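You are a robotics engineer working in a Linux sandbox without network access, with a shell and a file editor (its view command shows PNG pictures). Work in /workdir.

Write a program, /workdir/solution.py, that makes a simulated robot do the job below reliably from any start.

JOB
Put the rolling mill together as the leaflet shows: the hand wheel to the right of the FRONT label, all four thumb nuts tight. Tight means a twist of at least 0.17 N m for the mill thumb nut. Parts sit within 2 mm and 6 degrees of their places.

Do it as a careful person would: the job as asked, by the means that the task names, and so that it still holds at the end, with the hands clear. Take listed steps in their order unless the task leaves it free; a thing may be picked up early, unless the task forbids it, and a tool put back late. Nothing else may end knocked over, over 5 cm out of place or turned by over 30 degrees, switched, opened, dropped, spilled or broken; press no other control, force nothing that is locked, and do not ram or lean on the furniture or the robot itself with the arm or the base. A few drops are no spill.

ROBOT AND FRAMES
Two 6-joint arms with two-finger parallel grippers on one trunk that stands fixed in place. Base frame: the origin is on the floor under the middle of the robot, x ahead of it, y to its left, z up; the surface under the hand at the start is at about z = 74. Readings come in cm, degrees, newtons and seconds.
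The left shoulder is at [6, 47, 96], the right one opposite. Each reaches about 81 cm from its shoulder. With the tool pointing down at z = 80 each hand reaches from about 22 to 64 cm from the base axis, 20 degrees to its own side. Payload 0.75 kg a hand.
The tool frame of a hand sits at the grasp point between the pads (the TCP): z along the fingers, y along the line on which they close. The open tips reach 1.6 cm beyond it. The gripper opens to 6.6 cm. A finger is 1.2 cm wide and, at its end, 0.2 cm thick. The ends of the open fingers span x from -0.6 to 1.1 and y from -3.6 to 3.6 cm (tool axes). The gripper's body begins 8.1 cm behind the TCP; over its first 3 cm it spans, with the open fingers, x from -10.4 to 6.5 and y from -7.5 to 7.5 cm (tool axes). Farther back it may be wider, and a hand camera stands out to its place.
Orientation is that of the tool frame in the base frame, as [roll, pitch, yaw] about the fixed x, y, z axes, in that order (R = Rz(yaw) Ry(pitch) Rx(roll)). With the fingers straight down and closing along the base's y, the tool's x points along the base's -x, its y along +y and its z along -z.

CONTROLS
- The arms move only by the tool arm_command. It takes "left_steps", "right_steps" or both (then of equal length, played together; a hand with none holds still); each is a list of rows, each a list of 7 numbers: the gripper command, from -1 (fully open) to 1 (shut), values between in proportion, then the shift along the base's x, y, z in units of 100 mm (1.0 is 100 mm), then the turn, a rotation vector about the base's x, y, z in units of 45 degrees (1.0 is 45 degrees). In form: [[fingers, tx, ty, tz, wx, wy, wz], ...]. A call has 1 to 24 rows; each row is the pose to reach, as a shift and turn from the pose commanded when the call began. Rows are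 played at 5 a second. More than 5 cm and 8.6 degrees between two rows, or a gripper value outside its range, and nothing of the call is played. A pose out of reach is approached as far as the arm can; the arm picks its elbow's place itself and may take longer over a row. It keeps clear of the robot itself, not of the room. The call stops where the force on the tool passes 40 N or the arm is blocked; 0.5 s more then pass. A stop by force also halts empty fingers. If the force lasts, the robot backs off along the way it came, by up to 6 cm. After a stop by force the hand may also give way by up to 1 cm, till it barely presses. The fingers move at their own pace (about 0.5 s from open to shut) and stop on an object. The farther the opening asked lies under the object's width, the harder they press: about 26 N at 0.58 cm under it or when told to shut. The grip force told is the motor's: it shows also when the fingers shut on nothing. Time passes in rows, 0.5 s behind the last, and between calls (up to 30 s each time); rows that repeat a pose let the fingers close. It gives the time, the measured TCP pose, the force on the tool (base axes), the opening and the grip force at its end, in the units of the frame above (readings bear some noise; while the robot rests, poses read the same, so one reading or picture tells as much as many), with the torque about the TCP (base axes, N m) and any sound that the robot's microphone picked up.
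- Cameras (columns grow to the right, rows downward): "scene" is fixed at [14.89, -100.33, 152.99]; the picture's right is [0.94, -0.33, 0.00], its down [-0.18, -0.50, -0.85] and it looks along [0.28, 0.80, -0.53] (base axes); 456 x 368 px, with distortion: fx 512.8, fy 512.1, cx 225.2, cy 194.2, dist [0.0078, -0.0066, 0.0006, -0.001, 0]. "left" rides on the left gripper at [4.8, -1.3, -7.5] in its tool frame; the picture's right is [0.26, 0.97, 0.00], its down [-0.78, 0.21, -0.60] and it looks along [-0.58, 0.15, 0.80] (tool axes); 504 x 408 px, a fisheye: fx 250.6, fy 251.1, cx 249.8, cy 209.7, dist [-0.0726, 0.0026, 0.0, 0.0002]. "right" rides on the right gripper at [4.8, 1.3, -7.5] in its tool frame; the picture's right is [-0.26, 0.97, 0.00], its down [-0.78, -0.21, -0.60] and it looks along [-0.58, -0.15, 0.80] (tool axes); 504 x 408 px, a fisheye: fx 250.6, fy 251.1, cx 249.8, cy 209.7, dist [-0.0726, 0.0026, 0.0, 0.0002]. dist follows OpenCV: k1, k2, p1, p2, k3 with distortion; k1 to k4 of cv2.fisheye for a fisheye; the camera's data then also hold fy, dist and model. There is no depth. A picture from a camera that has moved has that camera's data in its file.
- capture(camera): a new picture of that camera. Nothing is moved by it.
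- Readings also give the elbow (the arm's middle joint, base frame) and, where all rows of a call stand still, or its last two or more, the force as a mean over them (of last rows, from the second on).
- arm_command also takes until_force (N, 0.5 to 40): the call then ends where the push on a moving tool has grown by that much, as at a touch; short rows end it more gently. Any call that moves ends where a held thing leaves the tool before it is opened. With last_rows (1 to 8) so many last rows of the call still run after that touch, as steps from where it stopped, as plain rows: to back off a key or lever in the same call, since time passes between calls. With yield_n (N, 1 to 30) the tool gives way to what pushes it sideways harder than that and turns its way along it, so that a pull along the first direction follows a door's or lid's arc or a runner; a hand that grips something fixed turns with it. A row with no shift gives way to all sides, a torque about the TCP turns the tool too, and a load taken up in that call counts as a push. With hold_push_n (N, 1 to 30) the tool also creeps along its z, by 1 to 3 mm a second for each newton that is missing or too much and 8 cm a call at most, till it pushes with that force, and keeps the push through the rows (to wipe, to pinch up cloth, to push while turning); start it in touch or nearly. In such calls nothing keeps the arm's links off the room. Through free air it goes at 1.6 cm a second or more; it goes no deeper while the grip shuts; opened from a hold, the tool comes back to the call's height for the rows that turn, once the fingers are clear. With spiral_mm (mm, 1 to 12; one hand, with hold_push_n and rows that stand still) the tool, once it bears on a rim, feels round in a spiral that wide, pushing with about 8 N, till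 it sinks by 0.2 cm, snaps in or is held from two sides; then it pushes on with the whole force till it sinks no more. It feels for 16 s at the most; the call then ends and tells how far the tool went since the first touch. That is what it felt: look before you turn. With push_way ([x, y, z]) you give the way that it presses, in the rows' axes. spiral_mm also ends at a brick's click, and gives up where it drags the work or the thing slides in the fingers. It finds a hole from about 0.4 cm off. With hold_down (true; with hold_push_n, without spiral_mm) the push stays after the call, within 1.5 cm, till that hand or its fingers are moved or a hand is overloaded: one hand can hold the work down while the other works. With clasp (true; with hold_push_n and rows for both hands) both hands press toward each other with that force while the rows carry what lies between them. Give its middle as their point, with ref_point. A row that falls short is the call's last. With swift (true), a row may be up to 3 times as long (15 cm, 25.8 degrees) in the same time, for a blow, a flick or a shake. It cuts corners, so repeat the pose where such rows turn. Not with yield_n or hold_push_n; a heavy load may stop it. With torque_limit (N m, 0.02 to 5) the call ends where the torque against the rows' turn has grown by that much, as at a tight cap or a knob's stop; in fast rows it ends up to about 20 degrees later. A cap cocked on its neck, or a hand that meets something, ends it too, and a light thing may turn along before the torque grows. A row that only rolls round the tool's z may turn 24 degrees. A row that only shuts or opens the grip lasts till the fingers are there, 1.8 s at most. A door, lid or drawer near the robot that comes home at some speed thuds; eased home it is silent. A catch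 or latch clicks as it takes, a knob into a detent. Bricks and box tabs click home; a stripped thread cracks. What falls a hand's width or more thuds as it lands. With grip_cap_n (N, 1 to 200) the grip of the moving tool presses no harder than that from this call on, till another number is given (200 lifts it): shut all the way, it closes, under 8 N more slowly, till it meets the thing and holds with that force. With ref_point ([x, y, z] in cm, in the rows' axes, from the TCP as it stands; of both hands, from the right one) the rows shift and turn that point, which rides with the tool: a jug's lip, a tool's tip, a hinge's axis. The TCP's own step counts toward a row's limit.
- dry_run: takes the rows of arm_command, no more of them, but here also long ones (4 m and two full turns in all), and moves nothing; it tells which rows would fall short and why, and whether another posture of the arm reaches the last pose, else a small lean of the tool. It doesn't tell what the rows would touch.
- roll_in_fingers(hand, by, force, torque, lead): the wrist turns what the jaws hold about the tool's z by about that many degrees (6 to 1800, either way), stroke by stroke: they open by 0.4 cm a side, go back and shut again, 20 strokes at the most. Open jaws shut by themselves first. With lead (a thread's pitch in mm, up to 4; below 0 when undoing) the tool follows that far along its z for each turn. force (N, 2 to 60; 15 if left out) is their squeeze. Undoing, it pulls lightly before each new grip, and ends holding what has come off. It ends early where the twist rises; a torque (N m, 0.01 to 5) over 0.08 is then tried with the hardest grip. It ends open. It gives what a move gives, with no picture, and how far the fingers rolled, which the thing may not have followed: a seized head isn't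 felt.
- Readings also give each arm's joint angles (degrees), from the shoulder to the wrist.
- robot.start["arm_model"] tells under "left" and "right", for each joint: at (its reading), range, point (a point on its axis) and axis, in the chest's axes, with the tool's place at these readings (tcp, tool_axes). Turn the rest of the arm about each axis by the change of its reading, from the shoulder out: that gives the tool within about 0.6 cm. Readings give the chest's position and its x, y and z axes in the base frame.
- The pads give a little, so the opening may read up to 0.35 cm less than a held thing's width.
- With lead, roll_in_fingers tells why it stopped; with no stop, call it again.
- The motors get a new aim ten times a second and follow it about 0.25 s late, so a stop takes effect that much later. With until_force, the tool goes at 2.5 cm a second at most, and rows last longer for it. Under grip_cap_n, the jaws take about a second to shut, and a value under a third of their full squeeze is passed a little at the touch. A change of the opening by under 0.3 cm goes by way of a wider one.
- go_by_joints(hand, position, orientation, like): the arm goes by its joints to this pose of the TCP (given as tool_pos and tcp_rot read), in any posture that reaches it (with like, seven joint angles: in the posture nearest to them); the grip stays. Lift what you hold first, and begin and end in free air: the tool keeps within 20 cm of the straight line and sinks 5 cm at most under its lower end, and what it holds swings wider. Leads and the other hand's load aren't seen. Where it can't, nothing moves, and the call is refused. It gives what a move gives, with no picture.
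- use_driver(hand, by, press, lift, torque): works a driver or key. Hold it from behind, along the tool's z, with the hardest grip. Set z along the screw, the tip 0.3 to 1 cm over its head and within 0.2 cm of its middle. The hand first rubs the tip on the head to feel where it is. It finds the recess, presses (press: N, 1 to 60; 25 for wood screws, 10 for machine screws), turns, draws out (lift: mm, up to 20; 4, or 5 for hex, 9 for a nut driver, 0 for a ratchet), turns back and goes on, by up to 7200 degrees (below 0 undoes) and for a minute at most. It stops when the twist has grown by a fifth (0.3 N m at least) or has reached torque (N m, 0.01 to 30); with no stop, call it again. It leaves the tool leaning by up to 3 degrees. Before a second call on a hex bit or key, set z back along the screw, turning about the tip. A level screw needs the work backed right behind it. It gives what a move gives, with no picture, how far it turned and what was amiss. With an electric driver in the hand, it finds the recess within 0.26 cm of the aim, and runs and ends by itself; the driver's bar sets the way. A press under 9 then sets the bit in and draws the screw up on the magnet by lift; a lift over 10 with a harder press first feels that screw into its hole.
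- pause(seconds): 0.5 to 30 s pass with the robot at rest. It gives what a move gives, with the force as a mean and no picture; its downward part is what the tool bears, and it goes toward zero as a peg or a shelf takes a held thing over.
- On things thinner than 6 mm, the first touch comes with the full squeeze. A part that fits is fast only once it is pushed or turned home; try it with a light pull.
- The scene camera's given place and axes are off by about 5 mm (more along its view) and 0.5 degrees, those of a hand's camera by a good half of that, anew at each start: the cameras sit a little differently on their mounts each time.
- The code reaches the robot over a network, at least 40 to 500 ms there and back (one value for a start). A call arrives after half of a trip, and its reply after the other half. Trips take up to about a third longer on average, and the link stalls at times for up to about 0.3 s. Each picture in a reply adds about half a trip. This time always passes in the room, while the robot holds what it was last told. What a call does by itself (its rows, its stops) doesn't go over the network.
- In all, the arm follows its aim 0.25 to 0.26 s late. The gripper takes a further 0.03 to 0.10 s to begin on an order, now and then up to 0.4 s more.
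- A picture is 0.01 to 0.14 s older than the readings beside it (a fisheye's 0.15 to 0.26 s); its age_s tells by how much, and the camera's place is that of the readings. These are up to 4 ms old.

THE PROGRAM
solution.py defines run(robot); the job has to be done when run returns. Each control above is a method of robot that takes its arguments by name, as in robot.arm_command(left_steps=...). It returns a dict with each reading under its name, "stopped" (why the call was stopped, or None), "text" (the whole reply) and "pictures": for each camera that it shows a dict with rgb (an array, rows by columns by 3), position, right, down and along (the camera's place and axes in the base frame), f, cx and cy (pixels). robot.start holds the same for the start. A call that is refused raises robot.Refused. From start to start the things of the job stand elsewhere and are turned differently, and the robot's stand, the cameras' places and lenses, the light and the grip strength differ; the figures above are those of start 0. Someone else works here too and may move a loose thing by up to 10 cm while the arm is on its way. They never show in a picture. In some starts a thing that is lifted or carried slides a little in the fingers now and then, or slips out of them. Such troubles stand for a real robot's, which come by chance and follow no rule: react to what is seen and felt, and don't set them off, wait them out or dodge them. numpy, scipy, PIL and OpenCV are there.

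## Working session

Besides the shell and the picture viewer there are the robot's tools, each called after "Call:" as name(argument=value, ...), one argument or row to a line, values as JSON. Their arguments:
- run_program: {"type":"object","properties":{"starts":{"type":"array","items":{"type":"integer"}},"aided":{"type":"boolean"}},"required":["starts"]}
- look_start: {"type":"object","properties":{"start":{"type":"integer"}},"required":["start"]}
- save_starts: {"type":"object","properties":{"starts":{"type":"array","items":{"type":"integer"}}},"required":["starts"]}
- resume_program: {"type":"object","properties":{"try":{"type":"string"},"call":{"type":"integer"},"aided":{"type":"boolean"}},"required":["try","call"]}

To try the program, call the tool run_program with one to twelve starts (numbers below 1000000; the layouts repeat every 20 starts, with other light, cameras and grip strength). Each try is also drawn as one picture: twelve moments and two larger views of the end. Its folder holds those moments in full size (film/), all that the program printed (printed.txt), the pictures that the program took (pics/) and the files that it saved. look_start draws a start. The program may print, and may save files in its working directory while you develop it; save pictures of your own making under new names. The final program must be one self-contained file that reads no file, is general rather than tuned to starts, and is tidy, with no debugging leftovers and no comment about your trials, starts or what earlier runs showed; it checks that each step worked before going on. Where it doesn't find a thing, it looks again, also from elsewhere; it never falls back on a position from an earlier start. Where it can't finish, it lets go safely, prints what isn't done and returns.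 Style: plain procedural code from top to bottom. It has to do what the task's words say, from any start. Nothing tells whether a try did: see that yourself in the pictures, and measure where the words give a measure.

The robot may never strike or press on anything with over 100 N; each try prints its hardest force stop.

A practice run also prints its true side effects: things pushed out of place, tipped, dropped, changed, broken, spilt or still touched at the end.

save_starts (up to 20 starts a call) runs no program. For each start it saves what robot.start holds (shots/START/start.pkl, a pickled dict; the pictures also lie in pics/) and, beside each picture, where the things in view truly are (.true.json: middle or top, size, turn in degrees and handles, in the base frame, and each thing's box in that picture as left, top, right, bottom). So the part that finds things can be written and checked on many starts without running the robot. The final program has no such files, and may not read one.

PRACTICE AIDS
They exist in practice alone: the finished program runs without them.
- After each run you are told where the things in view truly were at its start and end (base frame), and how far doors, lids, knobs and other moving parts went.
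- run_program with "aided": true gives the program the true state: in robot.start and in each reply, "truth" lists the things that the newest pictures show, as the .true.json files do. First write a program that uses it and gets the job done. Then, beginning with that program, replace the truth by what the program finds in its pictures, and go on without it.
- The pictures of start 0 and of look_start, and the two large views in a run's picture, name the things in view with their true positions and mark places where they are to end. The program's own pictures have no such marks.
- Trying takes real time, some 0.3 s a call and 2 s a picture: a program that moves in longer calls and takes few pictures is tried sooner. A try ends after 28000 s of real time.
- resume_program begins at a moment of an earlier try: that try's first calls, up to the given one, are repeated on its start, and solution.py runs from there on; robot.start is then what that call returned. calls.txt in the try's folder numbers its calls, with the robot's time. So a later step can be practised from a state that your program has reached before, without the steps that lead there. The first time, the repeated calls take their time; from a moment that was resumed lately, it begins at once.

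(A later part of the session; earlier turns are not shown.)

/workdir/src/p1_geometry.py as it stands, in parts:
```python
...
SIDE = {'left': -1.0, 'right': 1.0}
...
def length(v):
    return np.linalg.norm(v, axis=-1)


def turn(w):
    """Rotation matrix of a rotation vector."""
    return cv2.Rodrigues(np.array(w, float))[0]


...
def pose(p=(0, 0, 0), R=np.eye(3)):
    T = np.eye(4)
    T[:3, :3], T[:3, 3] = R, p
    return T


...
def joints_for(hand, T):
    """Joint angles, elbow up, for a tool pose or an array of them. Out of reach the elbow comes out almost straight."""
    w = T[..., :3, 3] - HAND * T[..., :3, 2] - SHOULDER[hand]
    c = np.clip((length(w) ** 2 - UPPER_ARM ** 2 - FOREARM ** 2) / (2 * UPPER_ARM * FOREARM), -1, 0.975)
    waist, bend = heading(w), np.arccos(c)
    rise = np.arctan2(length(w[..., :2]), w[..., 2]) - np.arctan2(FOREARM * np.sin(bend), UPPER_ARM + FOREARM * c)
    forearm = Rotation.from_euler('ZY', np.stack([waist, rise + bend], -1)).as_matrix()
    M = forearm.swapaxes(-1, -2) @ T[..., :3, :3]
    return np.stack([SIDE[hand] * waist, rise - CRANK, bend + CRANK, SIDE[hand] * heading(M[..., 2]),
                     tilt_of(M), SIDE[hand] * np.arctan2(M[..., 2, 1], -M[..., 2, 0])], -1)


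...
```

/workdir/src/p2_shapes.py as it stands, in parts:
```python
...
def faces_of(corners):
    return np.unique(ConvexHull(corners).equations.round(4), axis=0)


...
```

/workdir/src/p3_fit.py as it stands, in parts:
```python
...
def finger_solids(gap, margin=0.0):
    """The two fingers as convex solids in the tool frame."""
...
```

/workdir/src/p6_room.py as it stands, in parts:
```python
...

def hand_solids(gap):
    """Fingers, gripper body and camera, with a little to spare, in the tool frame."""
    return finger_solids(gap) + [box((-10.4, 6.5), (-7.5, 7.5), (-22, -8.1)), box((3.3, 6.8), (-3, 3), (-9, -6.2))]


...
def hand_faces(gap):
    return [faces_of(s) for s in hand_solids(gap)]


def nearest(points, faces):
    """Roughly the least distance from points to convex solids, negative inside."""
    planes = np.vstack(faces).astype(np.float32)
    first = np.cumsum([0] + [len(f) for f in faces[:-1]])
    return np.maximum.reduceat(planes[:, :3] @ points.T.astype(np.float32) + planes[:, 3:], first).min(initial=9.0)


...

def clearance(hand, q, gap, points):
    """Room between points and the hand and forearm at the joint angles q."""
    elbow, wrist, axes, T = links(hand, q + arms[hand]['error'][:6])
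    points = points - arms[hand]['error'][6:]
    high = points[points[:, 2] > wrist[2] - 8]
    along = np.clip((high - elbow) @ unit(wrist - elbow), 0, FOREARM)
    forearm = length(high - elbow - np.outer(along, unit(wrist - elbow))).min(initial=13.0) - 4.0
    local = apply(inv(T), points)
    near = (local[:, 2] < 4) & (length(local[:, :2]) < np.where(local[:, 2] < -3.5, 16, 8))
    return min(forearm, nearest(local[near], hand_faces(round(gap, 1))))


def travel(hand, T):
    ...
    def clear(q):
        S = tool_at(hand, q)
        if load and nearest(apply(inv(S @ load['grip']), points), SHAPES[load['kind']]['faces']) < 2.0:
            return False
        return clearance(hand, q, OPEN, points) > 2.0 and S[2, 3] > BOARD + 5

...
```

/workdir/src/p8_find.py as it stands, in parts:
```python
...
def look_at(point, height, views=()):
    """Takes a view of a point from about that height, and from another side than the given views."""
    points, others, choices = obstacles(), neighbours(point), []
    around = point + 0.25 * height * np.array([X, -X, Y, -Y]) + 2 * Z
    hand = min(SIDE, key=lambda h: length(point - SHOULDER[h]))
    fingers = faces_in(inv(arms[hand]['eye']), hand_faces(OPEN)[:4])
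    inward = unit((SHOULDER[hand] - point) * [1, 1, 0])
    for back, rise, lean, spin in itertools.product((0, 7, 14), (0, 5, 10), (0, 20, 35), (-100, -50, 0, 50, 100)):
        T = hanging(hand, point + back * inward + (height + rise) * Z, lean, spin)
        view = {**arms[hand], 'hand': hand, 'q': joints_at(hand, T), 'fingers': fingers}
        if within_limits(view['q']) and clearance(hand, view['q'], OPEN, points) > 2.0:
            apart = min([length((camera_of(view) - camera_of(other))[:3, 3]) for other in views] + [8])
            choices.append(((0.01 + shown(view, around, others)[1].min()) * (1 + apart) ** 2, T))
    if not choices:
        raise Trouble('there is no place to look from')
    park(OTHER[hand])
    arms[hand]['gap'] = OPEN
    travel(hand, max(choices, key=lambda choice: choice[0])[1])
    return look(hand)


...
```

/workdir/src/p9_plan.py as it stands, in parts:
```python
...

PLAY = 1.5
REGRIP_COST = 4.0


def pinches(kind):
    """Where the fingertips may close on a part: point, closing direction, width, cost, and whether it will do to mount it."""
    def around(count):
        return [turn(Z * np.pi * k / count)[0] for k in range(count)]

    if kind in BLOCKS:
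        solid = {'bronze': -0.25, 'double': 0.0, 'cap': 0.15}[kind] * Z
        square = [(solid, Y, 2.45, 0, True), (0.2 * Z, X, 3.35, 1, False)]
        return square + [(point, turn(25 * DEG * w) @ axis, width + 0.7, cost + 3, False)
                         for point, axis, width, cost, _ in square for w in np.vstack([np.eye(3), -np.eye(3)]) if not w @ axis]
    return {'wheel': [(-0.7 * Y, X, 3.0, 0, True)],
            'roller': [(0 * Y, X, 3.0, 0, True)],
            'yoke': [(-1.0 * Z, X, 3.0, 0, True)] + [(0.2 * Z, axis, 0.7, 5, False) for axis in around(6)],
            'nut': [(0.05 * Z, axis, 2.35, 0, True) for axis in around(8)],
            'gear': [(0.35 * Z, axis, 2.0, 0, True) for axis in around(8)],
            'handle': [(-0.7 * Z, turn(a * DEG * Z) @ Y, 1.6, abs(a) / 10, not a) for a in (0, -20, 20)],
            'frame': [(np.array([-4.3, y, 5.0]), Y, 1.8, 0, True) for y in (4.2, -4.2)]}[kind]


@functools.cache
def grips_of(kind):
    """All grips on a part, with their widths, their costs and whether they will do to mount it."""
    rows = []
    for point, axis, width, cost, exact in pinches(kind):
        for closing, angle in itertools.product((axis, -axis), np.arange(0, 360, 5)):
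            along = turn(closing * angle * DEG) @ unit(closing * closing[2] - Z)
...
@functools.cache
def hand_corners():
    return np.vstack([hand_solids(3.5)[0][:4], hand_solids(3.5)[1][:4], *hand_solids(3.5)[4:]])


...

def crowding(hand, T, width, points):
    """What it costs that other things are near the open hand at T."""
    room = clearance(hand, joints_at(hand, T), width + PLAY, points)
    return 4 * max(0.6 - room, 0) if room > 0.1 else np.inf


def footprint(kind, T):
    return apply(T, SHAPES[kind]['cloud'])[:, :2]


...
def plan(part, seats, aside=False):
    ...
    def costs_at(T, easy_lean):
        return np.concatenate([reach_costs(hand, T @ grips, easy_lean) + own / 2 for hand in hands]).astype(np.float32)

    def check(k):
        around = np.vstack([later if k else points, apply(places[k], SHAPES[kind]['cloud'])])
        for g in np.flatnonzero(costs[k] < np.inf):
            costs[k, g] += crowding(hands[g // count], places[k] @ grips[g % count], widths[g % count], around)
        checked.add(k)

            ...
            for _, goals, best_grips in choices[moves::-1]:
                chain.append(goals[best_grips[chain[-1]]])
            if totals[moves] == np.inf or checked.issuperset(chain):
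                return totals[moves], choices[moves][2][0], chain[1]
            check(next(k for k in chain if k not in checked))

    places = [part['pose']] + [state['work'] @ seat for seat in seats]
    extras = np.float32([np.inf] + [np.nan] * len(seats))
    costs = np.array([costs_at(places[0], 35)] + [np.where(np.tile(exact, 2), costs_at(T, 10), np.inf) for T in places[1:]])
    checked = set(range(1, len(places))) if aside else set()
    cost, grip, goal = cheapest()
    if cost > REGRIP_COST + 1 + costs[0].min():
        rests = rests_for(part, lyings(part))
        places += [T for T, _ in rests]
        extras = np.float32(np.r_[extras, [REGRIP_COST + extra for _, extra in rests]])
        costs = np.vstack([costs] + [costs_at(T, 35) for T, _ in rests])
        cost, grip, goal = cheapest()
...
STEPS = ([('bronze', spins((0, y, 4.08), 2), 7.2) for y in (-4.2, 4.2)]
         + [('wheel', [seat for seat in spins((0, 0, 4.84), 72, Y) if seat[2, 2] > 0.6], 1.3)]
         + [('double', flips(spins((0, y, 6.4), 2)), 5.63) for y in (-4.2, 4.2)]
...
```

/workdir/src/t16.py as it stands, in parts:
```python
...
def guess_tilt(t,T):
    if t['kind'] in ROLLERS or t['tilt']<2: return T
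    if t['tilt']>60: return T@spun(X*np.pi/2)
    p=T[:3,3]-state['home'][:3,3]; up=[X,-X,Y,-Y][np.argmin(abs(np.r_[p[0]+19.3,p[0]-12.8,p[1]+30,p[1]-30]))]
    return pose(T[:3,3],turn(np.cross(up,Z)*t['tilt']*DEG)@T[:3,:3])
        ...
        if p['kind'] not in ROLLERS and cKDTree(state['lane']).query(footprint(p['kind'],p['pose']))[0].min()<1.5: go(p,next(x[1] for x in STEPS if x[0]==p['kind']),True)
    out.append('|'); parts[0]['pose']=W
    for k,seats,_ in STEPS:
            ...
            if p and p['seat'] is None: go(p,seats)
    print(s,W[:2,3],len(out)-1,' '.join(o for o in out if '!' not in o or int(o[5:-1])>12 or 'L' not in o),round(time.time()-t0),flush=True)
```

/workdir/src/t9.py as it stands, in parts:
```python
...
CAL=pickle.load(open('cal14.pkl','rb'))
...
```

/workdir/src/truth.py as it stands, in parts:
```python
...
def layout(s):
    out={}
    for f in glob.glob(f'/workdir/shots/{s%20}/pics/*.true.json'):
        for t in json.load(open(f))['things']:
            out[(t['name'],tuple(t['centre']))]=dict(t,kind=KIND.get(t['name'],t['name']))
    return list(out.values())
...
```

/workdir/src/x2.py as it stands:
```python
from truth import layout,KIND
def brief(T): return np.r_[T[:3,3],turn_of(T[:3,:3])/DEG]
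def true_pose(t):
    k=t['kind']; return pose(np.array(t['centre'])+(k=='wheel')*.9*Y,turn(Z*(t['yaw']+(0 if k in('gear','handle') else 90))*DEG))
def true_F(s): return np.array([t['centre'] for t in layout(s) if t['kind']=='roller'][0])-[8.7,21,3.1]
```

```bash
cd /workdir/src; cat x1.py dev.py vw.py show.py t9.py
```

```text
from truth import layout,KIND
def look(hand):
    picture = state['robot'].capture(camera=hand)['pictures'][hand]
    view=make_view(picture,arms[hand]['eye'],gap_of(hand)); view.update(hand=hand,q=joints(hand)); LOG[-1].update(eye=arms[hand]['eye'],error=arms[hand]['error'].copy()); return view
def camera_of(view): return tool_at(view['hand'],view['q'])@arms[view['hand']]['eye']
def locate(view,kind,T,slack,spread=0,others=(),reaches=None):
    C=camera_of(view); G=inv(C)@T
    screens=[f for k,P in others for f in faces_in(inv(C)@P,SHAPES[k]['faces'])]
    r=fit(view,SHAPES[kind],G,slack,screens,reaches or ((12,7,4,3,2) if spread>1.1 and kind=='frame' else (6,4,3,2)),match(view,SHAPES[kind],G,2*spread,screens)[1] if spread else G)
    DRAW.append((view,dict(r)))
    r['seen']=r['pose']; r['pose']=C@r['pose']; return r
DRAW=[]
def calibrate(views,mill):
    obs=[]; x=np.r_[np.zeros(18),mill[:3,3],0]; sd=np.r_[np.array([1,.5,.5,2,2,2])*DEG,.7,.7,.5]
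    def res(x):
        arms['left']['error'],arms['right']['error']=x[:9],x[9:18]; M=pose(x[18:21],turn(Z*x[21]))
        return np.concatenate([W@step_of(inv(camera_of(v)@S)@M) for v,S,W in obs]+[x[:9]/sd,x[9:18]/sd,[(x[20]-74.8)/.01]])
    for v in views:
        r=locate(v,'frame',mill,slack_of(1.5,4),1.2)
        if r['score']>.35 and r['count']>40:
            obs.append((v,r['seen'],np.linalg.inv(np.linalg.cholesky(r['slack']+slack_of(.06,.12)))))
            o=least_squares(res,x,loss='soft_l1',f_scale=2,x_scale=np.r_[sd,sd,1,1,1,.02]); x=o.x; res(x); mill=pose(x[18:21],turn(Z*x[21]))
    note('cal',len(obs),len(views),np.std(o.fun),x[:6]/DEG,x[6:9],x[18:])
    return mill
def setup(robot,hands=('left',)):
    begin(robot)
    F=np.array([t['centre'] for t in layout(START) if t['kind']=='roller'][0])-[8.7,21,3.1]; views=[]; state['F']=F
    for h in SIDE: follow(h,[park(h)])
    for h in hands:
        shots=[]
        for g in (1.3,3.3,6.6):
            set_gap(h,g); shots.append((state['robot'].capture(camera=h)['pictures'][h],gap_of(h)))
        arms[h]['eye']=calibrate_eye(h,shots)
        out=unit((F-SHOULDER[h])*[1,1,0]); side=np.cross(Z,out)
        for a,b,z,lean,spin in ((-16,0,21,10,0),(-6,10,21,10,-60),(-2,0,23,20,-140),(-6,-10,21,5,60),(-8,0,22,-10,0)):
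            q=joints_at(h,hanging(h,F+a*out+b*side+z*Z,lean,-spin))
            if within_limits(q): follow(h,[q]); views.append(look(h))
        if h!=hands[-1]: follow(h,[park(h)])
    state['mill']=calibrate(views,pose(F)); DRAW.clear()
def park(h): return joints_at(h,hanging(h,np.array([34,-SIDE[h]*40,100.]),-5))
def checkpoint(name):
    pickle.dump((arms,{k:v for k,v in state.items() if k not in('robot',)},parts),open(f'/workdir/ck/{START}_{name}.pkl','wb')); note('CHECKPOINT',name)
def restore(robot,name):
    a,s,p=pickle.load(open(f'/workdir/ck/{START}_{name}.pkl','rb')); arms.update(a); state.update(s); parts[:]=p; state.update(robot=Rec(robot))
def raised(T,dz): return pose(dz*Z)@T
def travel(h,T,z=95):
    A=tool(h); q=line_of(h,A,raised(A,max(0,z-A[2,3])),4); B=raised(T,max(0,z-T[2,3]))
    follow(h,q+[joints_at(h,B)]+line_of(h,B,T,4))
def grasp_at(z,spin=0,lean=0,y=0): return pose((0,y,z),turn(Z*spin)@turn(Y*(np.pi-lean)))@pose(-TIPS)
def best_spin(h,P,z,spins,y=0): return min((grasp_at(z,s,0,y) for s in spins),key=lambda G:abs(joints_at(h,P@G)[5]))
def true_of(kind,p):
    t=min((t for t in state['truth'] if KIND.get(t['name'])==kind),key=lambda t:length(t['centre']-p),default=None)
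    return t and (t['centre'],t['yaw'],t['tilt'])
def brief(T): return np.r_[T[:3,3],turn_of(T[:3,:3])/DEG]
def pick(h,t,z,spins,width,y=0,gap=None,dx=0):
    k=t['kind']; P=pose(np.array(t['centre'])+(k=='wheel')*.9*Y,turn(Z*(t['yaw']+(0 if k in('gear','handle') else 90))*DEG))
    G=best_spin(h,P,z,spins,y)@pose(dx*X); P=pose((state['mill'][:3,3]-state.get('F',(49,18,74.8)))*[.6,.6,0])@P; arms[h]['gap']=6.6
    travel(h,raised(P@G,6)); r=locate(look(h),k,P,slack_of((.7,.7,.15),(1+t['tilt']*(k not in ('wheel','roller')),)*2+(5,)),.9); P=r['pose']
    note(k,'found',round(r['score'],2),brief(P),t['centre'],t['tilt'])
    arms[h]['gap']=gap or width+1.6; slide(h,raised(P@G,.3)); n=settle(h,P@G,TIPS,.1); T=tool(h)
    set_gap(h,0); note('grip',n,gap_of(h),state['reading'][h+'_finger_force'],brief(inv(T)@tool(h)))
    held=inv(tool(h))@P; slide(h,raised(P@G,5)); r=locate(look(h),k,tool(h)@held,slack_of(.15,3),.25)
    note('held',round(r['score'],2),gap_of(h),brief(inv(tool(h)@held)@r['pose']),brief(r['pose']),true_of(k,r['pose'][:3,3]))
    arms[h]['held']=(k,inv(tool(h))@r['pose'])
def sight(h,placed):
    k,H=arms[h]['held']; v=look(h); M=state['mill']; others=[(a,M@b) for a,b in placed]
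    r=locate(v,k,tool(h)@H,slack_of(.07,2),others=others+[('frame',M)]); arms[h]['held']=(k,inv(tool(h))@r['pose'])
    m=locate(v,'frame',M,slack_of(.3,.4),others=others+[(k,r['pose'])]); state['mill']=m['pose']
    note('sight %.2f %.2f'%(r['score'],m['score']),'rel',brief(inv(m['pose'])@r['pose']),true_of(k,r['pose'][:3,3]))
def status(h,tag,seat):
    note(tag,brief(inv(state['mill']@seat)@tool(h)@arms[h]['held'][1]),'F',state['reading'][h+'_force'],state['reading'][h+'_wrist_torque'],gap_of(h),state['reading']['clock'])
def hover(h,seat,rise,half,placed):
    goal=lambda dz:raised(state['mill']@seat,dz)@inv(arms[h]['held'][1])
    travel(h,goal(rise+1.5)); sight(h,placed)
    slide(h,goal(rise+.5)); n=settle(h,goal(rise+.35),apply(arms[h]['held'][1],-half*Z),.04); status(h,'settled %d'%n,seat); sight(h,placed)
    n=settle(h,goal(rise+.3),apply(arms[h]['held'][1],-half*Z),.03); status(h,'settled %d'%n,seat)
    return goal
def sink(h,T,point,free=False):
    q=joints(h); g=joints_at(h,T)
    if abs(g[0]-q[0])<.25*DEG: g[0]=q[0]
    def miss(w):
        S=tool_at(h,np.r_[g[:3],w]); return np.r_[(apply(T,point)-apply(S,point))[:2]/.02,turn_of(T[:3,:3]@S[:3,:3].T)/DEG]
    return follow(h,[np.r_[g[:3],least_squares(miss,g[3:]).x]],free=free)
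def finish():
    save(); pickle.dump([(dict(rgb=v['rgb'],lens=v['lens']),r) for v,r in DRAW],open('draw.pkl','wb'))

def feel(h,point,radius,turns=3,twist=1.5):
    J=wrist_rates(h,joints(h),point); a=np.linspace(0,turns*2*np.pi,24)[1:]; r=radius*(.25+.75*a/a[-1])
    play(h,list(arms[h]['aim']+np.c_[r*np.cos(a),r*np.sin(a),twist*DEG*np.sin(1.4*a)]@J.T)+[arms[h]['aim']])
def depth(h,seat): return (inv(state['mill']@seat)@tool(h)@arms[h]['held'][1])[2,3]
from vw import *
import os,time
from truth import layout,KIND
def note(*a): print(*a)
for f in open('/workdir/src/order.txt').read().split():
    if f[0]=='p': exec(compile(open(f'/workdir/src/{f}.py').read(),f'/workdir/src/{f}.py','exec'))
cv2.setNumThreads(1)
def rpose(r,h): return pose(r[h+'_tool_pos'],Rotation.from_euler('xyz',r[h+'_tcp_rot'],degrees=True).as_matrix())
def read_q(r,h): return np.radians(np.delete(r[h+'_joint angles'],2))
def draw(view,fits,f=2,crop=None,size=None):
    if crop is not None:
        P=np.vstack([r['edges']['pixels'] for r in fits if 'edges' in r]+[np.zeros((0,2))])
        if len(P)==0: P=np.array([[0,0],[504,408.]])
        c=(P.min(0)+P.max(0))/2; rad=int(np.ptp(P,axis=0).max()/2+crop); o=(c-rad).astype(int); f=size/(2*rad)
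        im=cv2.resize(cv2.getRectSubPix(view['rgb'],(2*rad,2*rad),tuple((o+rad-.5).tolist())),(size,size),interpolation=cv2.INTER_CUBIC)
    else: im=up(view['rgb'],f); o=np.zeros(2)
    im=(255*(im/255.)**.75).astype(np.uint8)
    for r in fits:
        if 'edges' not in r: continue
        for p,w in zip(project(view['lens'],apply(r['pose'],r['edges']['points'])),r['pull']):
            cv2.circle(im,tuple((((p-o+.5)*f-.5)*8).astype(int).tolist()),8,(0,255,255) if w>.3 else (255,0,255),-1,cv2.LINE_AA,3)
    return im[::-1,::-1]
def refine(obs,maker,free,iters=4,slack=None):
    """obs: list of [view,T]; fits dims"""
    import inspect
    par={k:v.default for k,v in inspect.signature(maker).parameters.items()}
    for it in range(iters):
        form=maker(**par); forms=[]
        for k in free:
            for eps in (1e-4,-1e-4):
                e=maker(**{**par,k:par[k]+eps})['edges']
                if e.shape==form['edges'].shape: break
            forms.append((e-form['edges'])/eps)
        H=np.eye(len(free))*30; g=np.zeros(len(free)); sc=[]
        for o in obs:
            r=fit(o[0],form,o[1],slack_of(1,10),o[2] if len(o)>2 else (),reaches=(4,3) if it<2 else (2,2)); o[1]=r['pose']; sc.append(r['score'])
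            if 'edges' not in r: continue
            e=r['edges']; px,J=edge_rates(o[0]['lens'],o[1],e['points'],e['normals'])
            miss=r['miss']-((px-e['pixels'])*e['normals']).sum(1); w=r['pull']*e['weight']
            D=np.array([((d[e['index'],:3]+d[e['index'],12:13]*e['out'])*J[:,:3]).sum(1) for d in forms]).T
            D=D-J@np.linalg.solve(J.T@(J*w[:,None])+1e-3*np.eye(6),J.T@(D*w[:,None]))
            H+=D.T@(D*w[:,None]); g+=D.T@(w*miss)
        d=np.linalg.solve(H,g)*1.3
        for k,x in zip(free,d): par[k]+=x
    print(round(np.mean(sc),3),' '.join('%s=%.3f(%.3f)'%(k,par[k],s) for k,s in zip(free,np.sqrt(np.diag(np.linalg.inv(H))))))
    return par
import cv2,pickle,numpy as np,sys,glob
def load(run,st='*'):
    return pickle.load(open(glob.glob(f'/workdir/runs/{int(run):03d}_start{st}/log.pkl')[0],'rb'))
def pics(run,st='*'): return [e for e in load(run,st) if e['kind']=='pic']
np.set_printoptions(precision=2,suppress=True,linewidth=200)
def sheet(ims,cols,out,labels=None):
    ims=[np.ascontiguousarray(i).copy() for i in ims]
    H=max(i.shape[0] for i in ims); W=max(i.shape[1] for i in ims)
    rows=-(-len(ims)//cols); S=np.zeros((rows*H,cols*W,3),np.uint8)
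    for k,i in enumerate(ims):
        cv2.putText(i,str(labels[k] if labels is not None else k),(3,14),0,0.45,(0,0,0),3)
        cv2.putText(i,str(labels[k] if labels is not None else k),(3,14),0,0.45,(0,255,255),1)
        S[k//cols*H:k//cols*H+i.shape[0],k%cols*W:k%cols*W+i.shape[1]]=i
    cv2.imwrite('/workdir/v/'+out,S[:,:,::-1])
def up(im,f): return cv2.resize(im,None,fx=f,fy=f,interpolation=cv2.INTER_CUBIC if f>1 else cv2.INTER_AREA)
def plot(series,w=500,h=220,dots=False):
    im=np.full((h,w,3),255,np.uint8); A=np.vstack([np.c_[x,y] for x,y in series]); lo,hi=A.min(0),A.max(0)+1e-9
    for k,(x,y) in enumerate(series):
        p=((np.c_[x,y]-lo)/(hi-lo)*[w-20,20-h]+[10,h-10]).astype(np.int32); c=[(220,0,0),(0,150,0),(0,0,220),(200,0,200),(0,160,160),(120,120,0)][k%6]
        if not dots: cv2.polylines(im,[p],False,c)
        for a in p: cv2.circle(im,tuple(a.tolist()),2,c,-1)
    cv2.putText(im,'x %.2f..%.2f y %.2f..%.2f'%(lo[0],hi[0],lo[1],hi[1]),(40,12),0,.4,(0,0,0)); return im
from dev import *
D=pickle.load(open(glob.glob(f'/workdir/runs/{int(sys.argv[1]):03d}_start{sys.argv[2]}*/draw.pkl')[0],'rb')); G=[]
for v,r in D:
    if G and G[-1][0]['rgb'] is v['rgb']: G[-1][1].append(r)
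    else: G.append((v,[r]))
ix=eval('np.arange(len(G))['+sys.argv[3]+']'); size=int(sys.argv[4]) if len(sys.argv)>4 else 400
sheet([draw(*G[i],crop=15,size=size) for i in ix],min(len(ix),1600//size),'a.png',ix); print(len(G))
from dev import *
exec(open('x2.py').read())
STARTS=(100,101,103,104,107,109,110,111,134,117,118,122)
CAL=pickle.load(open('cal14.pkl','rb'))
def mk(p):
    h=p['h']; return make_view(h,p['pic'],joints_for(h,rpose(p['r'],h)),p['r'][h+'_finger_gap'])
if __name__=='__main__':
  out={}; col=[]
  for s in STARTS:
    P=pics(14,s)
    for h in SIDE: arms[h]={'error':np.zeros(9),'eye':CAL[s]['arms'][h]['eye']}
    V=[mk(p) for p in P if p['tag']=='survey']; M=pose(true_F(s)); S=[]
    for v in [V[i] for i in (4,13,2,11,3,12,5,14,6,15,7,16,8,17,1,10)]:
        r=locate(v,'frame',M,slack_of(1.5,4),2.4)
        if r['score']>.35 and r['count']>40:
            S.append((v['hand'],v['q'],inv(tool_at(v['hand'],v['q']))@r['pose'],r['slack'])); M=calibrate_arms(S,M)
    fr=[dict(kind='frame',pose=M)]; found=[]; dz=[]
    for p in P:
        if p['tag'][0]!='close': continue
        t=min(layout(s),key=lambda t:length(true_pose(t)[:3,3]-p['tag'][2])); k=t['kind']; G=M@pose(-true_F(s))@true_pose(t); tl=t['tilt']*(k not in('wheel','roller'))
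        if tl>60: continue
        r=locate(mk(p),k,G,slack_of(.7,(tl+1,tl+1,4)),1.5,fr); found.append((k,r['pose'],r['score'],tl,(r['pose']-G)[:3,3]))
    print(s,len(S),round(state['residual'],2),(arms['left']['error'][:6]/DEG).round(1),M[:2,3])
    out[s]=dict(arms={h:dict(a) for h,a in arms.items()},mill=M,found=found)
  pickle.dump(out,open('cal14.pkl','wb'))
  for k in SHAPES:
    F=[f for s in out for f in out[s]['found'] if f[0]==k and f[3]<3]
    if F: D=np.array([f[4] for f in F]); print(k,len(F),np.percentile([f[2] for f in F],[0,10,50]),np.median(D,0),D.std(0),np.array([f[2] for s in out for f in out[s]['found'] if f[0]==k and f[3]>=3]))
```

View /workdir/start0/pics/000_scene.png

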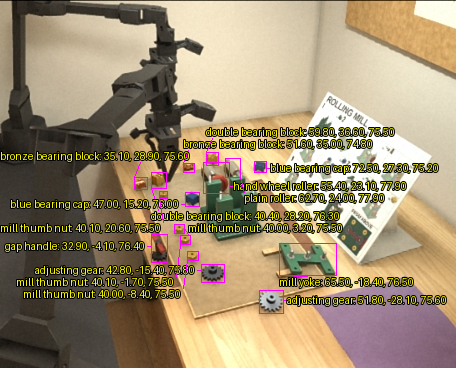

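```bash
cd /workdir/src; export OMP_NUM_THREADS=1 OPENBLAS_NUM_THREADS=1
python - <<'E'
import re
s=open('p9_plan.py').read()
s=s.replace("""        solid = {'bronze': -0.25, 'double': 0.0, 'cap': 0.15}[kind] * Z
        square = [(solid, Y, 2.45, 0, True), (0.2 * Z, X, 3.35, 1, False)]
""","""        heights = {'bronze': (-0.25,), 'double': (0.4, -0.4), 'cap': (0.65,)}[kind]
        square = [(z * Z, Y, 2.45, 0, True) for z in heights] + [(0.2 * Z, X, 3.35, 1, False)]
""")
open('p9_plan.py','w').write(s)
s=open('p6_room.py').read()
s=s.replace("box((3.3, 6.8), (-3, 3), (-9, -6.2))","box((3.3, 6.8), (-3, 3), (-9, -7.7))")
open('p6_room.py','w').write(s)
E
python t16.py "[19]" v
```

```text
plan bronze [ 58.4  25.3  75.6   0.    0.  114. ] cost 9.2 left [  38.78   32.     75.58   -0.     -0.   -150.  ] lean 10 10 3.35 22
plan bronze [  38.78   32.     75.58   -0.     -0.   -150.  ] cost 1.5 left seat lean 0 0 2.45 3
plan bronze [ 29.4  52.8  74.8   0.    0.  103. ] cost 3.1 left seat lean 0 0 2.45 3
plan wheel [50.4 39.  77.9  0.   0.   0. ] cost 0.6 left seat lean 5 5 3.0 4
plan double [  65.7   29.8   75.5   -0.    -0.  -107. ] cost inf left seat lean 0 0 2.45 9
plan double [  42.3   41.9   76.3   -0.    -0.  -140. ] cost 1.0 left seat lean 0 0 2.45 3
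plan roller [57.7 39.  77.9  0.   0.   0. ] cost 0.1 left seat lean 0 0 3.0 2
plan cap [36.7 39.9 76.   0.   0.  46. ] cost 1.5 left seat lean 0 0 2.45 3
plan cap [64.7 36.8 75.2  0.   0.  49. ] cost 1.7 left seat lean 5 5 2.45 3
plan yoke [ 58.    -5.    77.1   14.4    7.18 126.35] cost inf left seat lean 13 0 3.0 1
plan nut [ 36.2  19.9  75.5   0.    0.  157. ] cost 1.5 left seat lean 5 5 2.35 2
plan nut [35.  24.  75.5  0.   0.   0. ] cost 0.3 left seat lean 0 0 2.35 2
plan nut [34.2 11.8 75.5  0.   0.  20. ] cost 0.0 left seat lean 0 0 2.35 2
plan nut [  36.2    3.    75.5   -0.    -0.  -139. ] cost 0.0 left seat lean 0 0 2.35 2
plan gear [41.8 -3.1 75.8  0.   0.  76. ] cost 2.8 left seat lean 10 10 2.0 17
plan gear [ 30.7  -13.2   75.6   -5.67 -12.16  49.78] cost 4.7 left seat lean 24 15 2.0 17
plan handle [  41.8  -15.6   76.4   -0.    -0.  -175. ] cost 4.8 right [ 38.64   0.5   77.2   -0.    -0.   -90.  ] lean 0 0 1.6 3
plan handle [ 38.64   0.5   77.2   -0.    -0.   -90.  ] cost 0.0 left seat lean 0 0 1.6 2
19 [48. 19.] 20 | brL(9.2) FAIL-double doX!(0) FAIL-yoke yoX!(0) geL!(15) haR(4.8) 21
```

```bash
cd /workdir/src; export OMP_NUM_THREADS=1 OPENBLAS_NUM_THREADS=1
python - <<'E'
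from t9 import *
for s in range(20):
    t=[t for t in layout(s) if t['kind']=='yoke'][0]; c=[k for k in CAL if k%20==s]
    f=[brief(f[1]) for f in CAL[c[0]]['found'] if f[0]=='yoke'] if c else ''
    print(s,t['centre'],t['centre']-true_F(s),t['yaw'],t['tilt'],f)
print(t)
E
```

```text
0 [65.5, -18.4, 76.5] [ 11.5 -21.4   1.7] 170.0 11 [array([ 64.89, -19.01,  76.64,  -9.38,   9.35, -99.59])]
1 [58.6, -19.3, 77.1] [  4.6 -22.3   2.3] -160.0 0 [array([ 58.63, -19.27,  77.35,   0.15,  -0.27, -70.35])]
2 [65.8, -21.4, 76.5] [  6.8 -29.4   1.7] -34.0 9 [array([ 65.42, -20.49,  76.75,   7.93,  -3.67,  55.82])]
3 [62.9, -13.3, 77.1] [  8.9 -16.3   2.3] 6.0 12 [array([ 62.79, -13.59,  77.21,  10.92,   9.68,  94.84])]
4 [47.8, -22.4, 76.3] [ -1.2 -30.4   1.5] -79.0 7 [array([ 47.75, -22.86,  76.44,   5.64,  -3.99,  10.3 ])]
5 [55.6, -21.8, 76.4] [  6.6 -29.8   1.6] 122.0 9 
6 [62.3, -21.1, 77.1] [  8.3 -24.1   2.3] -165.0 0 
7 [64.5, -24.0, 76.6] [ 10.5 -27.    1.8] 88.0 9 [array([ 64.73, -23.87,  76.8 ,   0.76, -14.05, 177.98])]
8 [61.1, -13.6, 77.1] [  7.1 -16.6   2.3] 133.0 0 
9 [59.5, -17.0, 77.1] [  5.5 -20.    2.3] -90.0 0 [array([ 59.54, -16.13,  77.39,  -0.27,  -0.01,   0.67])]
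10 [55.3, -12.9, 77.0] [  1.3 -15.9   2.2] 97.0 9 [array([  54.67,  -13.32,   77.14,   13.45,    1.06, -172.96])]
11 [48.9, -28.2, 76.3] [ -0.1 -31.2   1.5] 105.0 8 [array([  48.16,  -28.7 ,   76.35,    0.8 ,   11.72, -164.75])]
12 [55.6, -22.3, 76.4] [  6.6 -30.3   1.6] 22.0 10 
13 [62.0, -13.4, 77.1] [  8.  -16.4   2.3] -37.0 0 
14 [59.5, -17.0, 77.1] [  5.5 -20.    2.3] -90.0 0 [array([ 59.54, -17.37,  77.27,  -0.11,   0.25,  -0.45])]
15 [60.0, -24.3, 76.7] [  6.  -27.3   1.9] 70.0 11 
16 [65.5, -17.3, 76.6] [ 11.5 -20.3   1.8] -75.0 11 
17 [54.5, -17.0, 77.1] [  5.5 -20.    2.3] -90.0 0 [array([ 54.6 , -17.48,  77.31,  -0.31,   0.25,  -0.3 ])]
18 [59.5, -11.6, 76.1] [ 10.5 -14.6   1.3] -90.0 0 [array([ 58.74, -11.62,  76.41,   0.04,   0.05,   0.13])]
19 [58.0, -5.0, 77.1] [  9.  -23.    2.3] 37.0 13 
{'name': 'mill yoke', 'centre': [58.0, -5.0, 77.1], 'size': [10.8, 10.8, 2.7], 'yaw': 37.0, 'tilt': 13, 'foot_top_z': [74.1, 80.0], 'kind': 'yoke'}
```

```bash
cd /workdir/src; export OMP_NUM_THREADS=1 OPENBLAS_NUM_THREADS=1
python - <<'E'
s=open('p1_geometry.py').read()
old=s[s.index("    forearm = Rotation.from_euler('ZY'"):s.index("    return np.stack([SIDE[hand] * waist")]
new="""    cw, sw, cp, sp = np.cos(waist), np.sin(waist), np.cos(rise + bend), np.sin(rise + bend)
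    M = np.stack([cw * cp, sw * cp, -sp, -sw, cw, 0 * cw, cw * sp, sw * sp, cp], -1).reshape(*w.shape, 3) @ T[..., :3, :3]
"""
s=s.replace(old,new); open('p1_geometry.py','w').write(s)
E
python -m cProfile -s tottime t16.py "[19]" | head -25
```

```text
19 [48. 19.] 20 | brL(9.2) FAIL-double doX!(0) FAIL-yoke yoX!(0) geL!(15) haR(4.8) 26
         7365551 function calls (7349315 primitive calls) in 27.288 seconds

   Ordered by: internal time

   ncalls  tottime  percall  cumtime  percall filename:lineno(function)
   221992    3.139    0.000    3.139    0.000 {method 'reduce' of 'numpy.ufunc' objects}
    21194    2.783    0.000    2.783    0.000 {method 'reduceat' of 'numpy.ufunc' objects}
    21194    2.731    0.000   16.592    0.001 p6_room.py:38(clearance)
   161242    1.980    0.000    4.237    0.000 _linalg.py:2623(norm)
    26793    1.762    0.000    1.773    0.000 p1_geometry.py:66(apply)
   158013    1.441    0.000    1.441    0.000 {Rodrigues}
    21194    1.282    0.000    3.314    0.000 p1_geometry.py:90(links)
    25534    1.222    0.000    3.158    0.000 p1_geometry.py:106(joints_for)
    21194    0.966    0.000    4.603    0.000 p6_room.py:15(nearest)
     3232    0.609    0.000    3.712    0.001 p9_plan.py:46(reach_costs)
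     1100    0.511    0.000    0.511    0.000 {method 'argmin' of 'numpy.ndarray' objects}
    51069    0.495    0.000    0.648    0.000 shape_base.py:380(stack)
     4625    0.443    0.000    1.566    0.000 p6_room.py:28(inside_board)
       22    0.364    0.017   20.440    0.929 p9_plan.py:112(cheapest)
   116303    0.345    0.000    0.472    0.000 _twodim_base_impl.py:176(eye)
    74472    0.283    0.000    0.283    0.000 _methods.py:98(_clip)
     1616    0.270    0.000    3.987    0.002 p9_plan.py:103(costs_at)
    25534    0.256    0.000    3.608    0.000 p5_motion.py:32(joints_at)
       26    0.234    0.009    0.234    0.009 {method 'argsort' of 'numpy.ndarray' objects}
```

```bash
cd /workdir/src; export OMP_NUM_THREADS=1 OPENBLAS_NUM_THREADS=1
python - <<'E'
s=open('p6_room.py').read()
old=s[s.index("def hand_solids"):s.index("def nearest")]
new='''FINGER = [faces_of(solid).astype(np.float32) for solid in finger_solids(0)[::2]]
HOUSINGS = [box((-10.4, 6.5), (-7.5, 7.5), (-22, -8.1)), box((3.3, 6.8), (-3, 3), (-9, -7.7))]


'''
s=s.replace(old,new)
old=s[s.index("def clearance"):s.index("def travel")]
new='''def clearance(tools, gaps, points):
    """Room between points and the fingers, body and camera of the hand, for a tool pose or an array of them."""
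    tools, gaps = np.reshape(tools, (-1, 4, 4)).astype(np.float32), np.reshape(gaps, (-1, 1))
    points = points[length(points - tools[0, :3, 3]) < 25].astype(np.float32)
    local = tools[:, :3, :3].swapaxes(1, 2) @ (points.T - tools[:, :3, 3:])
    room = np.full(len(tools), 3.0)
    for corners in np.float32(HOUSINGS):
        outside = abs(local - corners.mean(0)[:, None]) - np.ptp(corners, axis=0)[:, None] / 2
        room = np.minimum(room, outside.max(1).min(1, initial=3.0))
    local[:, 1] = abs(local[:, 1]) - gaps / 2
    near = np.nonzero((abs(local[:, 0]) < 5) & (abs(local[:, 1] - 1.3) < 3.6) & (abs(local[:, 2] + 3) < 7))
    for faces in FINGER:
        np.minimum.at(room, near[0], (faces[:, :3] @ local[near[0], :, near[1]].T + faces[:, 3:]).max(0))
    return room


'''
s=s.replace(old,new)
s=s.replace("clearance(hand, q, OPEN, points) > 2.0","clearance(S, OPEN, points)[0] > 2.0")
open('p6_room.py','w').write(s)
s=open('p8_find.py').read()
s=s.replace("hand_faces(OPEN)[:4]","map(faces_of, finger_solids(OPEN))").replace("clearance(hand, view['q'], OPEN, points) > 2.0","clearance(T, OPEN, points)[0] > 2.0")
open('p8_find.py','w').write(s)
s=open('p9_plan.py').read()
s=s.replace('''@functools.cache
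def hand_corners():
    return np.vstack([hand_solids(3.5)[0][:4], hand_solids(3.5)[1][:4], *hand_solids(3.5)[4:]])


''','')
s=s.replace("REGRIP_COST = 4.0\n","REGRIP_COST = 4.0\nHAND_CORNERS = np.vstack([blade[:4] for blade in finger_solids(3.5)[:2]] + HOUSINGS)\n").replace("hand_corners()","HAND_CORNERS")
old=s[s.index("def crowding"):s.index("def footprint")]
s=s.replace(old,'')
old=s[s.index("        for g in np.flatnonzero(costs[k] < np.inf):"):s.index("        checked.add(k)")]
new='''        usable = np.flatnonzero(costs[k] < np.inf)
        gaps = widths[usable % count] + (LET_GO if 0 < k <= len(seats) else PLAY)
        room = clearance(places[k] @ grips[usable % count], gaps, around)
        costs[k, usable] += np.where(room > 0.05, 4 * np.maximum(0.6 - room, 0), np.inf)
'''
s=s.replace(old,new).replace("PLAY = 1.5\n","PLAY, LET_GO = 1.5, 0.6\n")
open('p9_plan.py','w').write(s)
E
python -m cProfile -s tottime t16.py "[19]" | head -15; python t16.py "range(0,10)" > /tmp/a.txt & python t16.py "range(10,20)" > /tmp/b.txt; wait; cat /tmp/a.txt /tmp/b.txt
```

```text
19 [48. 19.] 20 | brL(9.2) doL(7.5) FAIL-yoke yoX!(0) geL!(15) haR(5.9) 16
         2709041 function calls (2692805 primitive calls) in 17.550 seconds

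   Ordered by: internal time

   ncalls  tottime  percall  cumtime  percall filename:lineno(function)
      181    4.825    0.027    8.438    0.047 p6_room.py:32(clearance)
      362    2.124    0.006    2.124    0.006 {method 'at' of 'numpy.ufunc' objects}
    55649    1.834    0.000    1.834    0.000 {method 'reduce' of 'numpy.ufunc' objects}
     3242    0.725    0.000    4.326    0.001 p9_plan.py:42(reach_costs)
     1838    0.643    0.000    0.643    0.000 {method 'argmin' of 'numpy.ndarray' objects}
     4358    0.534    0.000    1.036    0.000 p1_geometry.py:106(joints_for)
     2339    0.524    0.000    0.524    0.000 {built-in method builtins.abs}
     4634    0.501    0.000    1.726    0.000 p6_room.py:22(inside_board)
       23    0.477    0.021    9.878    0.429 p9_plan.py:104(cheapest)
0 [40. 10.] 22 caL(5.2) nuL(5.2) nuL(5.5) | brL(7.5) roL!(15) caL(8.6) yoR!(35) nuL!(15) nuL!(20) geR!(15) geR(11.6) geL!(15) 21
1 [40. 10.] 26 doL(4.9) caL(4.7) geL(6.7) nuL(5.1) nuL(5.4) nuL(5.6) | brL(8.3) doL(22.6) doL(10.7) roL!(15) yoR!(30) nuL!(15) geR(12.0) geL!(15) haR!(25) 76
2 [45. 15.] 26 caL(9.5) nuL(4.6) nuL(5.3) nuL(5.5) | FAIL-bronze brX!(0) FAIL-roller roX!(0) FAIL-yoke yoX!(0) nuL!(20) geR(10.3) geL!(15) geR(10.3) geL!(15) haR(9.2) haL!(15) 41
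3 [40. 10.] 23 brL(4.6) caL(5.6) nuL(4.7) nuL(5.0) nuR(5.3) | roL!(15) caL(12.9) yoR!(30) nuL!(20) geR!(15) geR(10.5) geL!(15) haR!(25) 33
4 [42. 12.] 23 nuL(4.6) nuL(4.8) nuL(5.2) | brL(8.1) caR(9.4) caL(6.9) yoR!(35) haR(6.5) 31
5 [42. 12.] 24 brL(4.5) nuL(5.0) nuL(5.3) | doL(8.1) caL(8.6) yoR!(35) geR(10.2) geR(7.7) haR(6.1) 55
6 [40. 10.] 23 caL(5.2) nuL(4.8) nuL(4.9) nuL(5.7) | brL(7.9) roL!(15) caL(8.3) yoR!(30) nuR!(10) geL(11.4) haR!(25) 53
7 [40. 10.] 24 doL(5.5) nuL(5.4) nuL(5.3) nuL(5.5) | brL(15.0) doL!(15) roL!(15) FAIL-yoke yoX!(0) nuR(6.7) geR!(15) geR(12.0) geL!(15) haR!(25) 38
8 [40. 10.] 23 brL(4.6) haL(5.8) nuL(4.7) nuL(5.2) nuR(5.3) | roL!(15) caR!(25) FAIL-yoke yoX!(0) nuR!(10) geR!(15) geR(12.1) geL!(15) 26
9 [40. 10.] 25 doL(4.7) nuL(4.6) nuL(5.1) nuL(5.4) | brL(11.0) doL(9.9) roL!(15) yoR!(25) nuR(6.7) geR!(15) geR(12.1) geL!(15) haR(10.2) 35
10 [40. 10.] 23 doL(9.3) nuL(5.1) nuL(5.3) nuL(5.6) | roL!(15) caR(7.9) yoR(22.2) yoR!(25) nuL!(20) geR(12.2) geL!(15) haR!(25) 34
11 [38.  8.] 23 brL(4.6) nuL(5.1) nuL(5.3) nuL(4.6) | brL(7.9) doL(7.8) yoR!(20) nuR(5.7) geR!(10) geR(11.5) geL!(15) haR!(20) 36
12 [42. 12.] 23 nuL(4.6) nuL(5.2) nuL(5.3) | brL(9.4) caL(8.0) FAIL-yoke yoX!(0) geR(8.7) haL!(15) 36
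13 [40. 10.] 24 doL(5.2) caL(4.7) caL(9.9) nuL(5.3) nuL(5.6) nuR(5.3) | roL!(15) yoR(23.5) yoR!(25) nuL!(20) geR!(15) geR(10.6) geL!(15) haR!(25) 35
14 [40. 10.] 22 caL(4.5) nuL(5.2) nuL(5.2) nuL(5.5) | FAIL-bronze brX!(0) doR!(20) roL!(15) yoR!(25) nuL!(15) geR!(15) geR(12.4) geL!(15) haR!(25) 33
15 [40. 10.] 24 doL(4.7) caL(6.8) nuL(5.0) nuL(5.3) nuR(5.3) | brL(9.1) roL!(15) caL(14.0) yoR!(25) nuL!(20) geR!(15) geR(12.4) geL!(20) haR!(25) 34
16 [40. 10.] 25 brL(4.9) doL(5.1) caL(5.0) nuL(5.5) nuL(5.4) nuR(5.7) | brL(12.2) roL!(15) FAIL-yoke yoX!(0) nuL!(20) geR!(15) geR(11.8) geL!(15) haR!(25) 38
17 [38.  8.] 23 doL(4.8) nuL(4.6) nuL(5.0) nuL(5.1) | doR(8.3) caR(9.1) caR!(10) yoR!(20) nuL!(20) geR(9.0) haR!(20) 35
18 [38.  8.] 23 caL(6.2) nuL(5.1) nuL(5.3) | brL(8.9) doL(10.5) yoR(18.2) yoR!(20) nuR!(15) nuL!(15) geR!(10) geR(10.4) geL!(15) haR!(20) 50
19 [48. 19.] 20 | brL(9.2) doL(7.5) FAIL-yoke yoX!(0) geL!(15) haR(5.9) 20
```

```bash
cd /workdir/src; export OMP_NUM_THREADS=1 OPENBLAS_NUM_THREADS=1
python - <<'E'
s=open('p6_room.py').read()
old=s[s.index("    points = points[length(points - tools[0"):s.index("def travel")]
new='''    away, room = length(points - tools[:, :3, 3].mean(0)), np.full(len(tools), 3.0)
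    far, local = (tools[:, :3, :3].swapaxes(1, 2) @ (np.float32(chosen).T - tools[:, :3, 3:])
                  for chosen in (points[(away > 5) & (away < 24)][::2], points[away < 10]))
    for corners in np.float32(HOUSINGS):
        outside = abs(far - corners.mean(0)[:, None]) - np.ptp(corners, axis=0)[:, None] / 2
        room = np.minimum(room, outside.max(1).min(1, initial=3.0))
    local[:, 1] = abs(local[:, 1]) - gaps / 2
    near = np.nonzero((abs(local[:, 0]) < 5) & (abs(local[:, 1] - 1.3) < 3.6) & (abs(local[:, 2] + 3) < 7))
    distances = np.full(local[:, 0].shape, 3.0, np.float32)
    distances[near] = np.minimum(*((f[:, :3] @ local[near[0], :, near[1]].T + f[:, 3:]).max(0) for f in FINGER))
    return np.minimum(room, distances.min(1, initial=3.0))


'''
s=s.replace(old,new); open('p6_room.py','w').write(s)
s=open('p9_plan.py').read()
s=s.replace("""    return {'wheel': [(-0.7 * Y, X, 3.0, 0, True)],
            'roller': [(0 * Y, X, 3.0, 0, True)],
            'yoke'""","""    if kind in ROLLERS:
        return [(-0.7 * (kind == 'wheel') * Y, turn(a * DEG * Y) @ X, 3.0, 0, True) for a in range(-30, 31, 6)]
    return {'yoke'""").replace("costs_at(T, 10)","costs_at(T, 18)").replace("72, Y) if seat[2, 2] > 0.6]","60, Y) if seat[2, 2] > 0.75]")
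open('p9_plan.py','w').write(s)
s=open('t16.py').read()
s=s.replace("parts[0]['pose']=W","parts[0]['pose']=W; state['lane']=np.zeros((0,2))").replace(">12 or 'L' not in o",">20")
s=s.replace("    if t['tilt']>60","    c=[k for k in CAL if k%20==s]\n    if t['kind']=='yoke': return pose(T[:3,3]+.2*Z,[f[1] for f in CAL[c[0]]['found'] if f[0]=='yoke'][0][:3,:3]) if c else pose((*T[:2,3],77.2),T[:3,:3])\n    if t['tilt']>60")
open('t16.py','w').write(s)
E
python t16.py "range(0,10)" > /tmp/a.txt & python t16.py "range(10,20)" > /tmp/b.txt; wait; cat /tmp/a.txt /tmp/b.txt
```

```text
0 [40. 10.] 20 caL(5.2) nuL(5.2) nuL(5.5) | brL(7.4) caL!(35) yoR!(40) geR!(35) 19
1 [40. 10.] 24 doL(4.9) caL(4.7) geL(6.7) nuL(5.1) nuL(5.4) nuL(5.6) | doL(21.9) doL(11.1) yoR!(30) geR!(35) haR!(30) 109
2 [45. 15.] 24 caL(9.5) nuL(4.6) nuL(5.3) nuL(5.5) | FAIL-bronze FAIL-yoke geR!(35) geR(8.9) haR(7.2) 23
3 [40. 10.] 22 brL(4.6) caL(5.6) nuL(4.7) nuL(5.0) nuR(5.1) | caL(12.8) yoR!(35) geR!(35) haR!(25) 23
4 [42. 12.] 22 nuL(4.6) nuL(4.8) nuL(5.2) | brL(8.0) caR(8.7) yoR!(40) haR(6.3) 21
5 [42. 12.] 23 brL(4.5) nuL(5.0) nuL(5.2) | doL(7.9) caL(8.0) yoR!(40) geR!(30) geR(7.7) haR(5.8) 25
6 [40. 10.] 20 caL(5.2) nuL(4.8) nuL(4.9) nuL(5.7) | caL!(30) yoR!(30) geL!(30) haR!(25) 14
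7 [40. 10.] 23 doL(5.5) nuL(5.4) nuL(5.3) nuL(5.3) | brL(14.7) yoR(30.4) yoL(16.0) nuL!(30) geR!(35) haR!(25) 16
8 [40. 10.] 22 brL(4.6) haL(5.8) nuL(4.7) nuL(5.2) nuR(5.1) | caR!(25) yoR(19.7) yoR!(30) geR!(35) 13
9 [40. 10.] 22 doL(4.7) nuL(4.6) nuL(5.1) nuR(5.3) | brL(10.7) doL(9.2) yoR!(30) geR!(35) haR!(30) 17
10 [40. 10.] 20 doL(9.3) nuL(5.1) nuL(5.3) nuL(5.6) | caR!(25) yoR!(30) geR!(35) haR!(25) 23
11 [38.  8.] 21 brL(4.6) nuL(5.1) nuR(5.2) nuL(5.5) | brL(7.8) doL(7.8) nuL!(25) geR!(30) 19
12 [42. 12.] 21 nuL(4.5) nuL(5.0) nuL(5.2) | brL(9.3) caL!(30) FAIL-yoke geL!(35) 24
13 [40. 10.] 24 doL(5.2) caL(4.7) caR(8.9) nuL(5.3) nuL(5.6) nuR(5.1) | caL(10.6) yoR(18.6) yoR!(30) geR!(35) haR!(25) 21
14 [40. 10.] 21 caL(4.5) nuL(5.2) nuL(5.2) nuR(5.4) | FAIL-bronze doR!(25) yoR!(30) geR!(35) haR!(25) 17
15 [40. 10.] 23 doL(4.7) caL(6.8) nuL(5.0) nuL(5.3) nuR(5.1) | brL(9.0) caL(13.8) yoR!(30) geR!(35) haR!(25) 22
16 [40. 10.] 24 brL(4.9) doL(5.1) caL(5.0) nuL(5.5) nuL(5.4) nuL(5.8) | brL(12.1) yoR(20.3) yoR!(30) geR!(35) haR!(25) 23
17 [38.  8.] 21 doL(4.8) nuL(4.6) nuL(5.0) nuL(5.1) | doR(6.9) caR!(30) geR!(30) 21
18 [38.  8.] 22 caL(6.2) nuL(5.1) nuL(5.3) | brL(8.2) doL(10.5) yoR(15.4) geR!(30) 37
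19 [48. 19.] 20 | brL(9.1) doL(7.4) yoL(22.6) haR(5.9) 14
```

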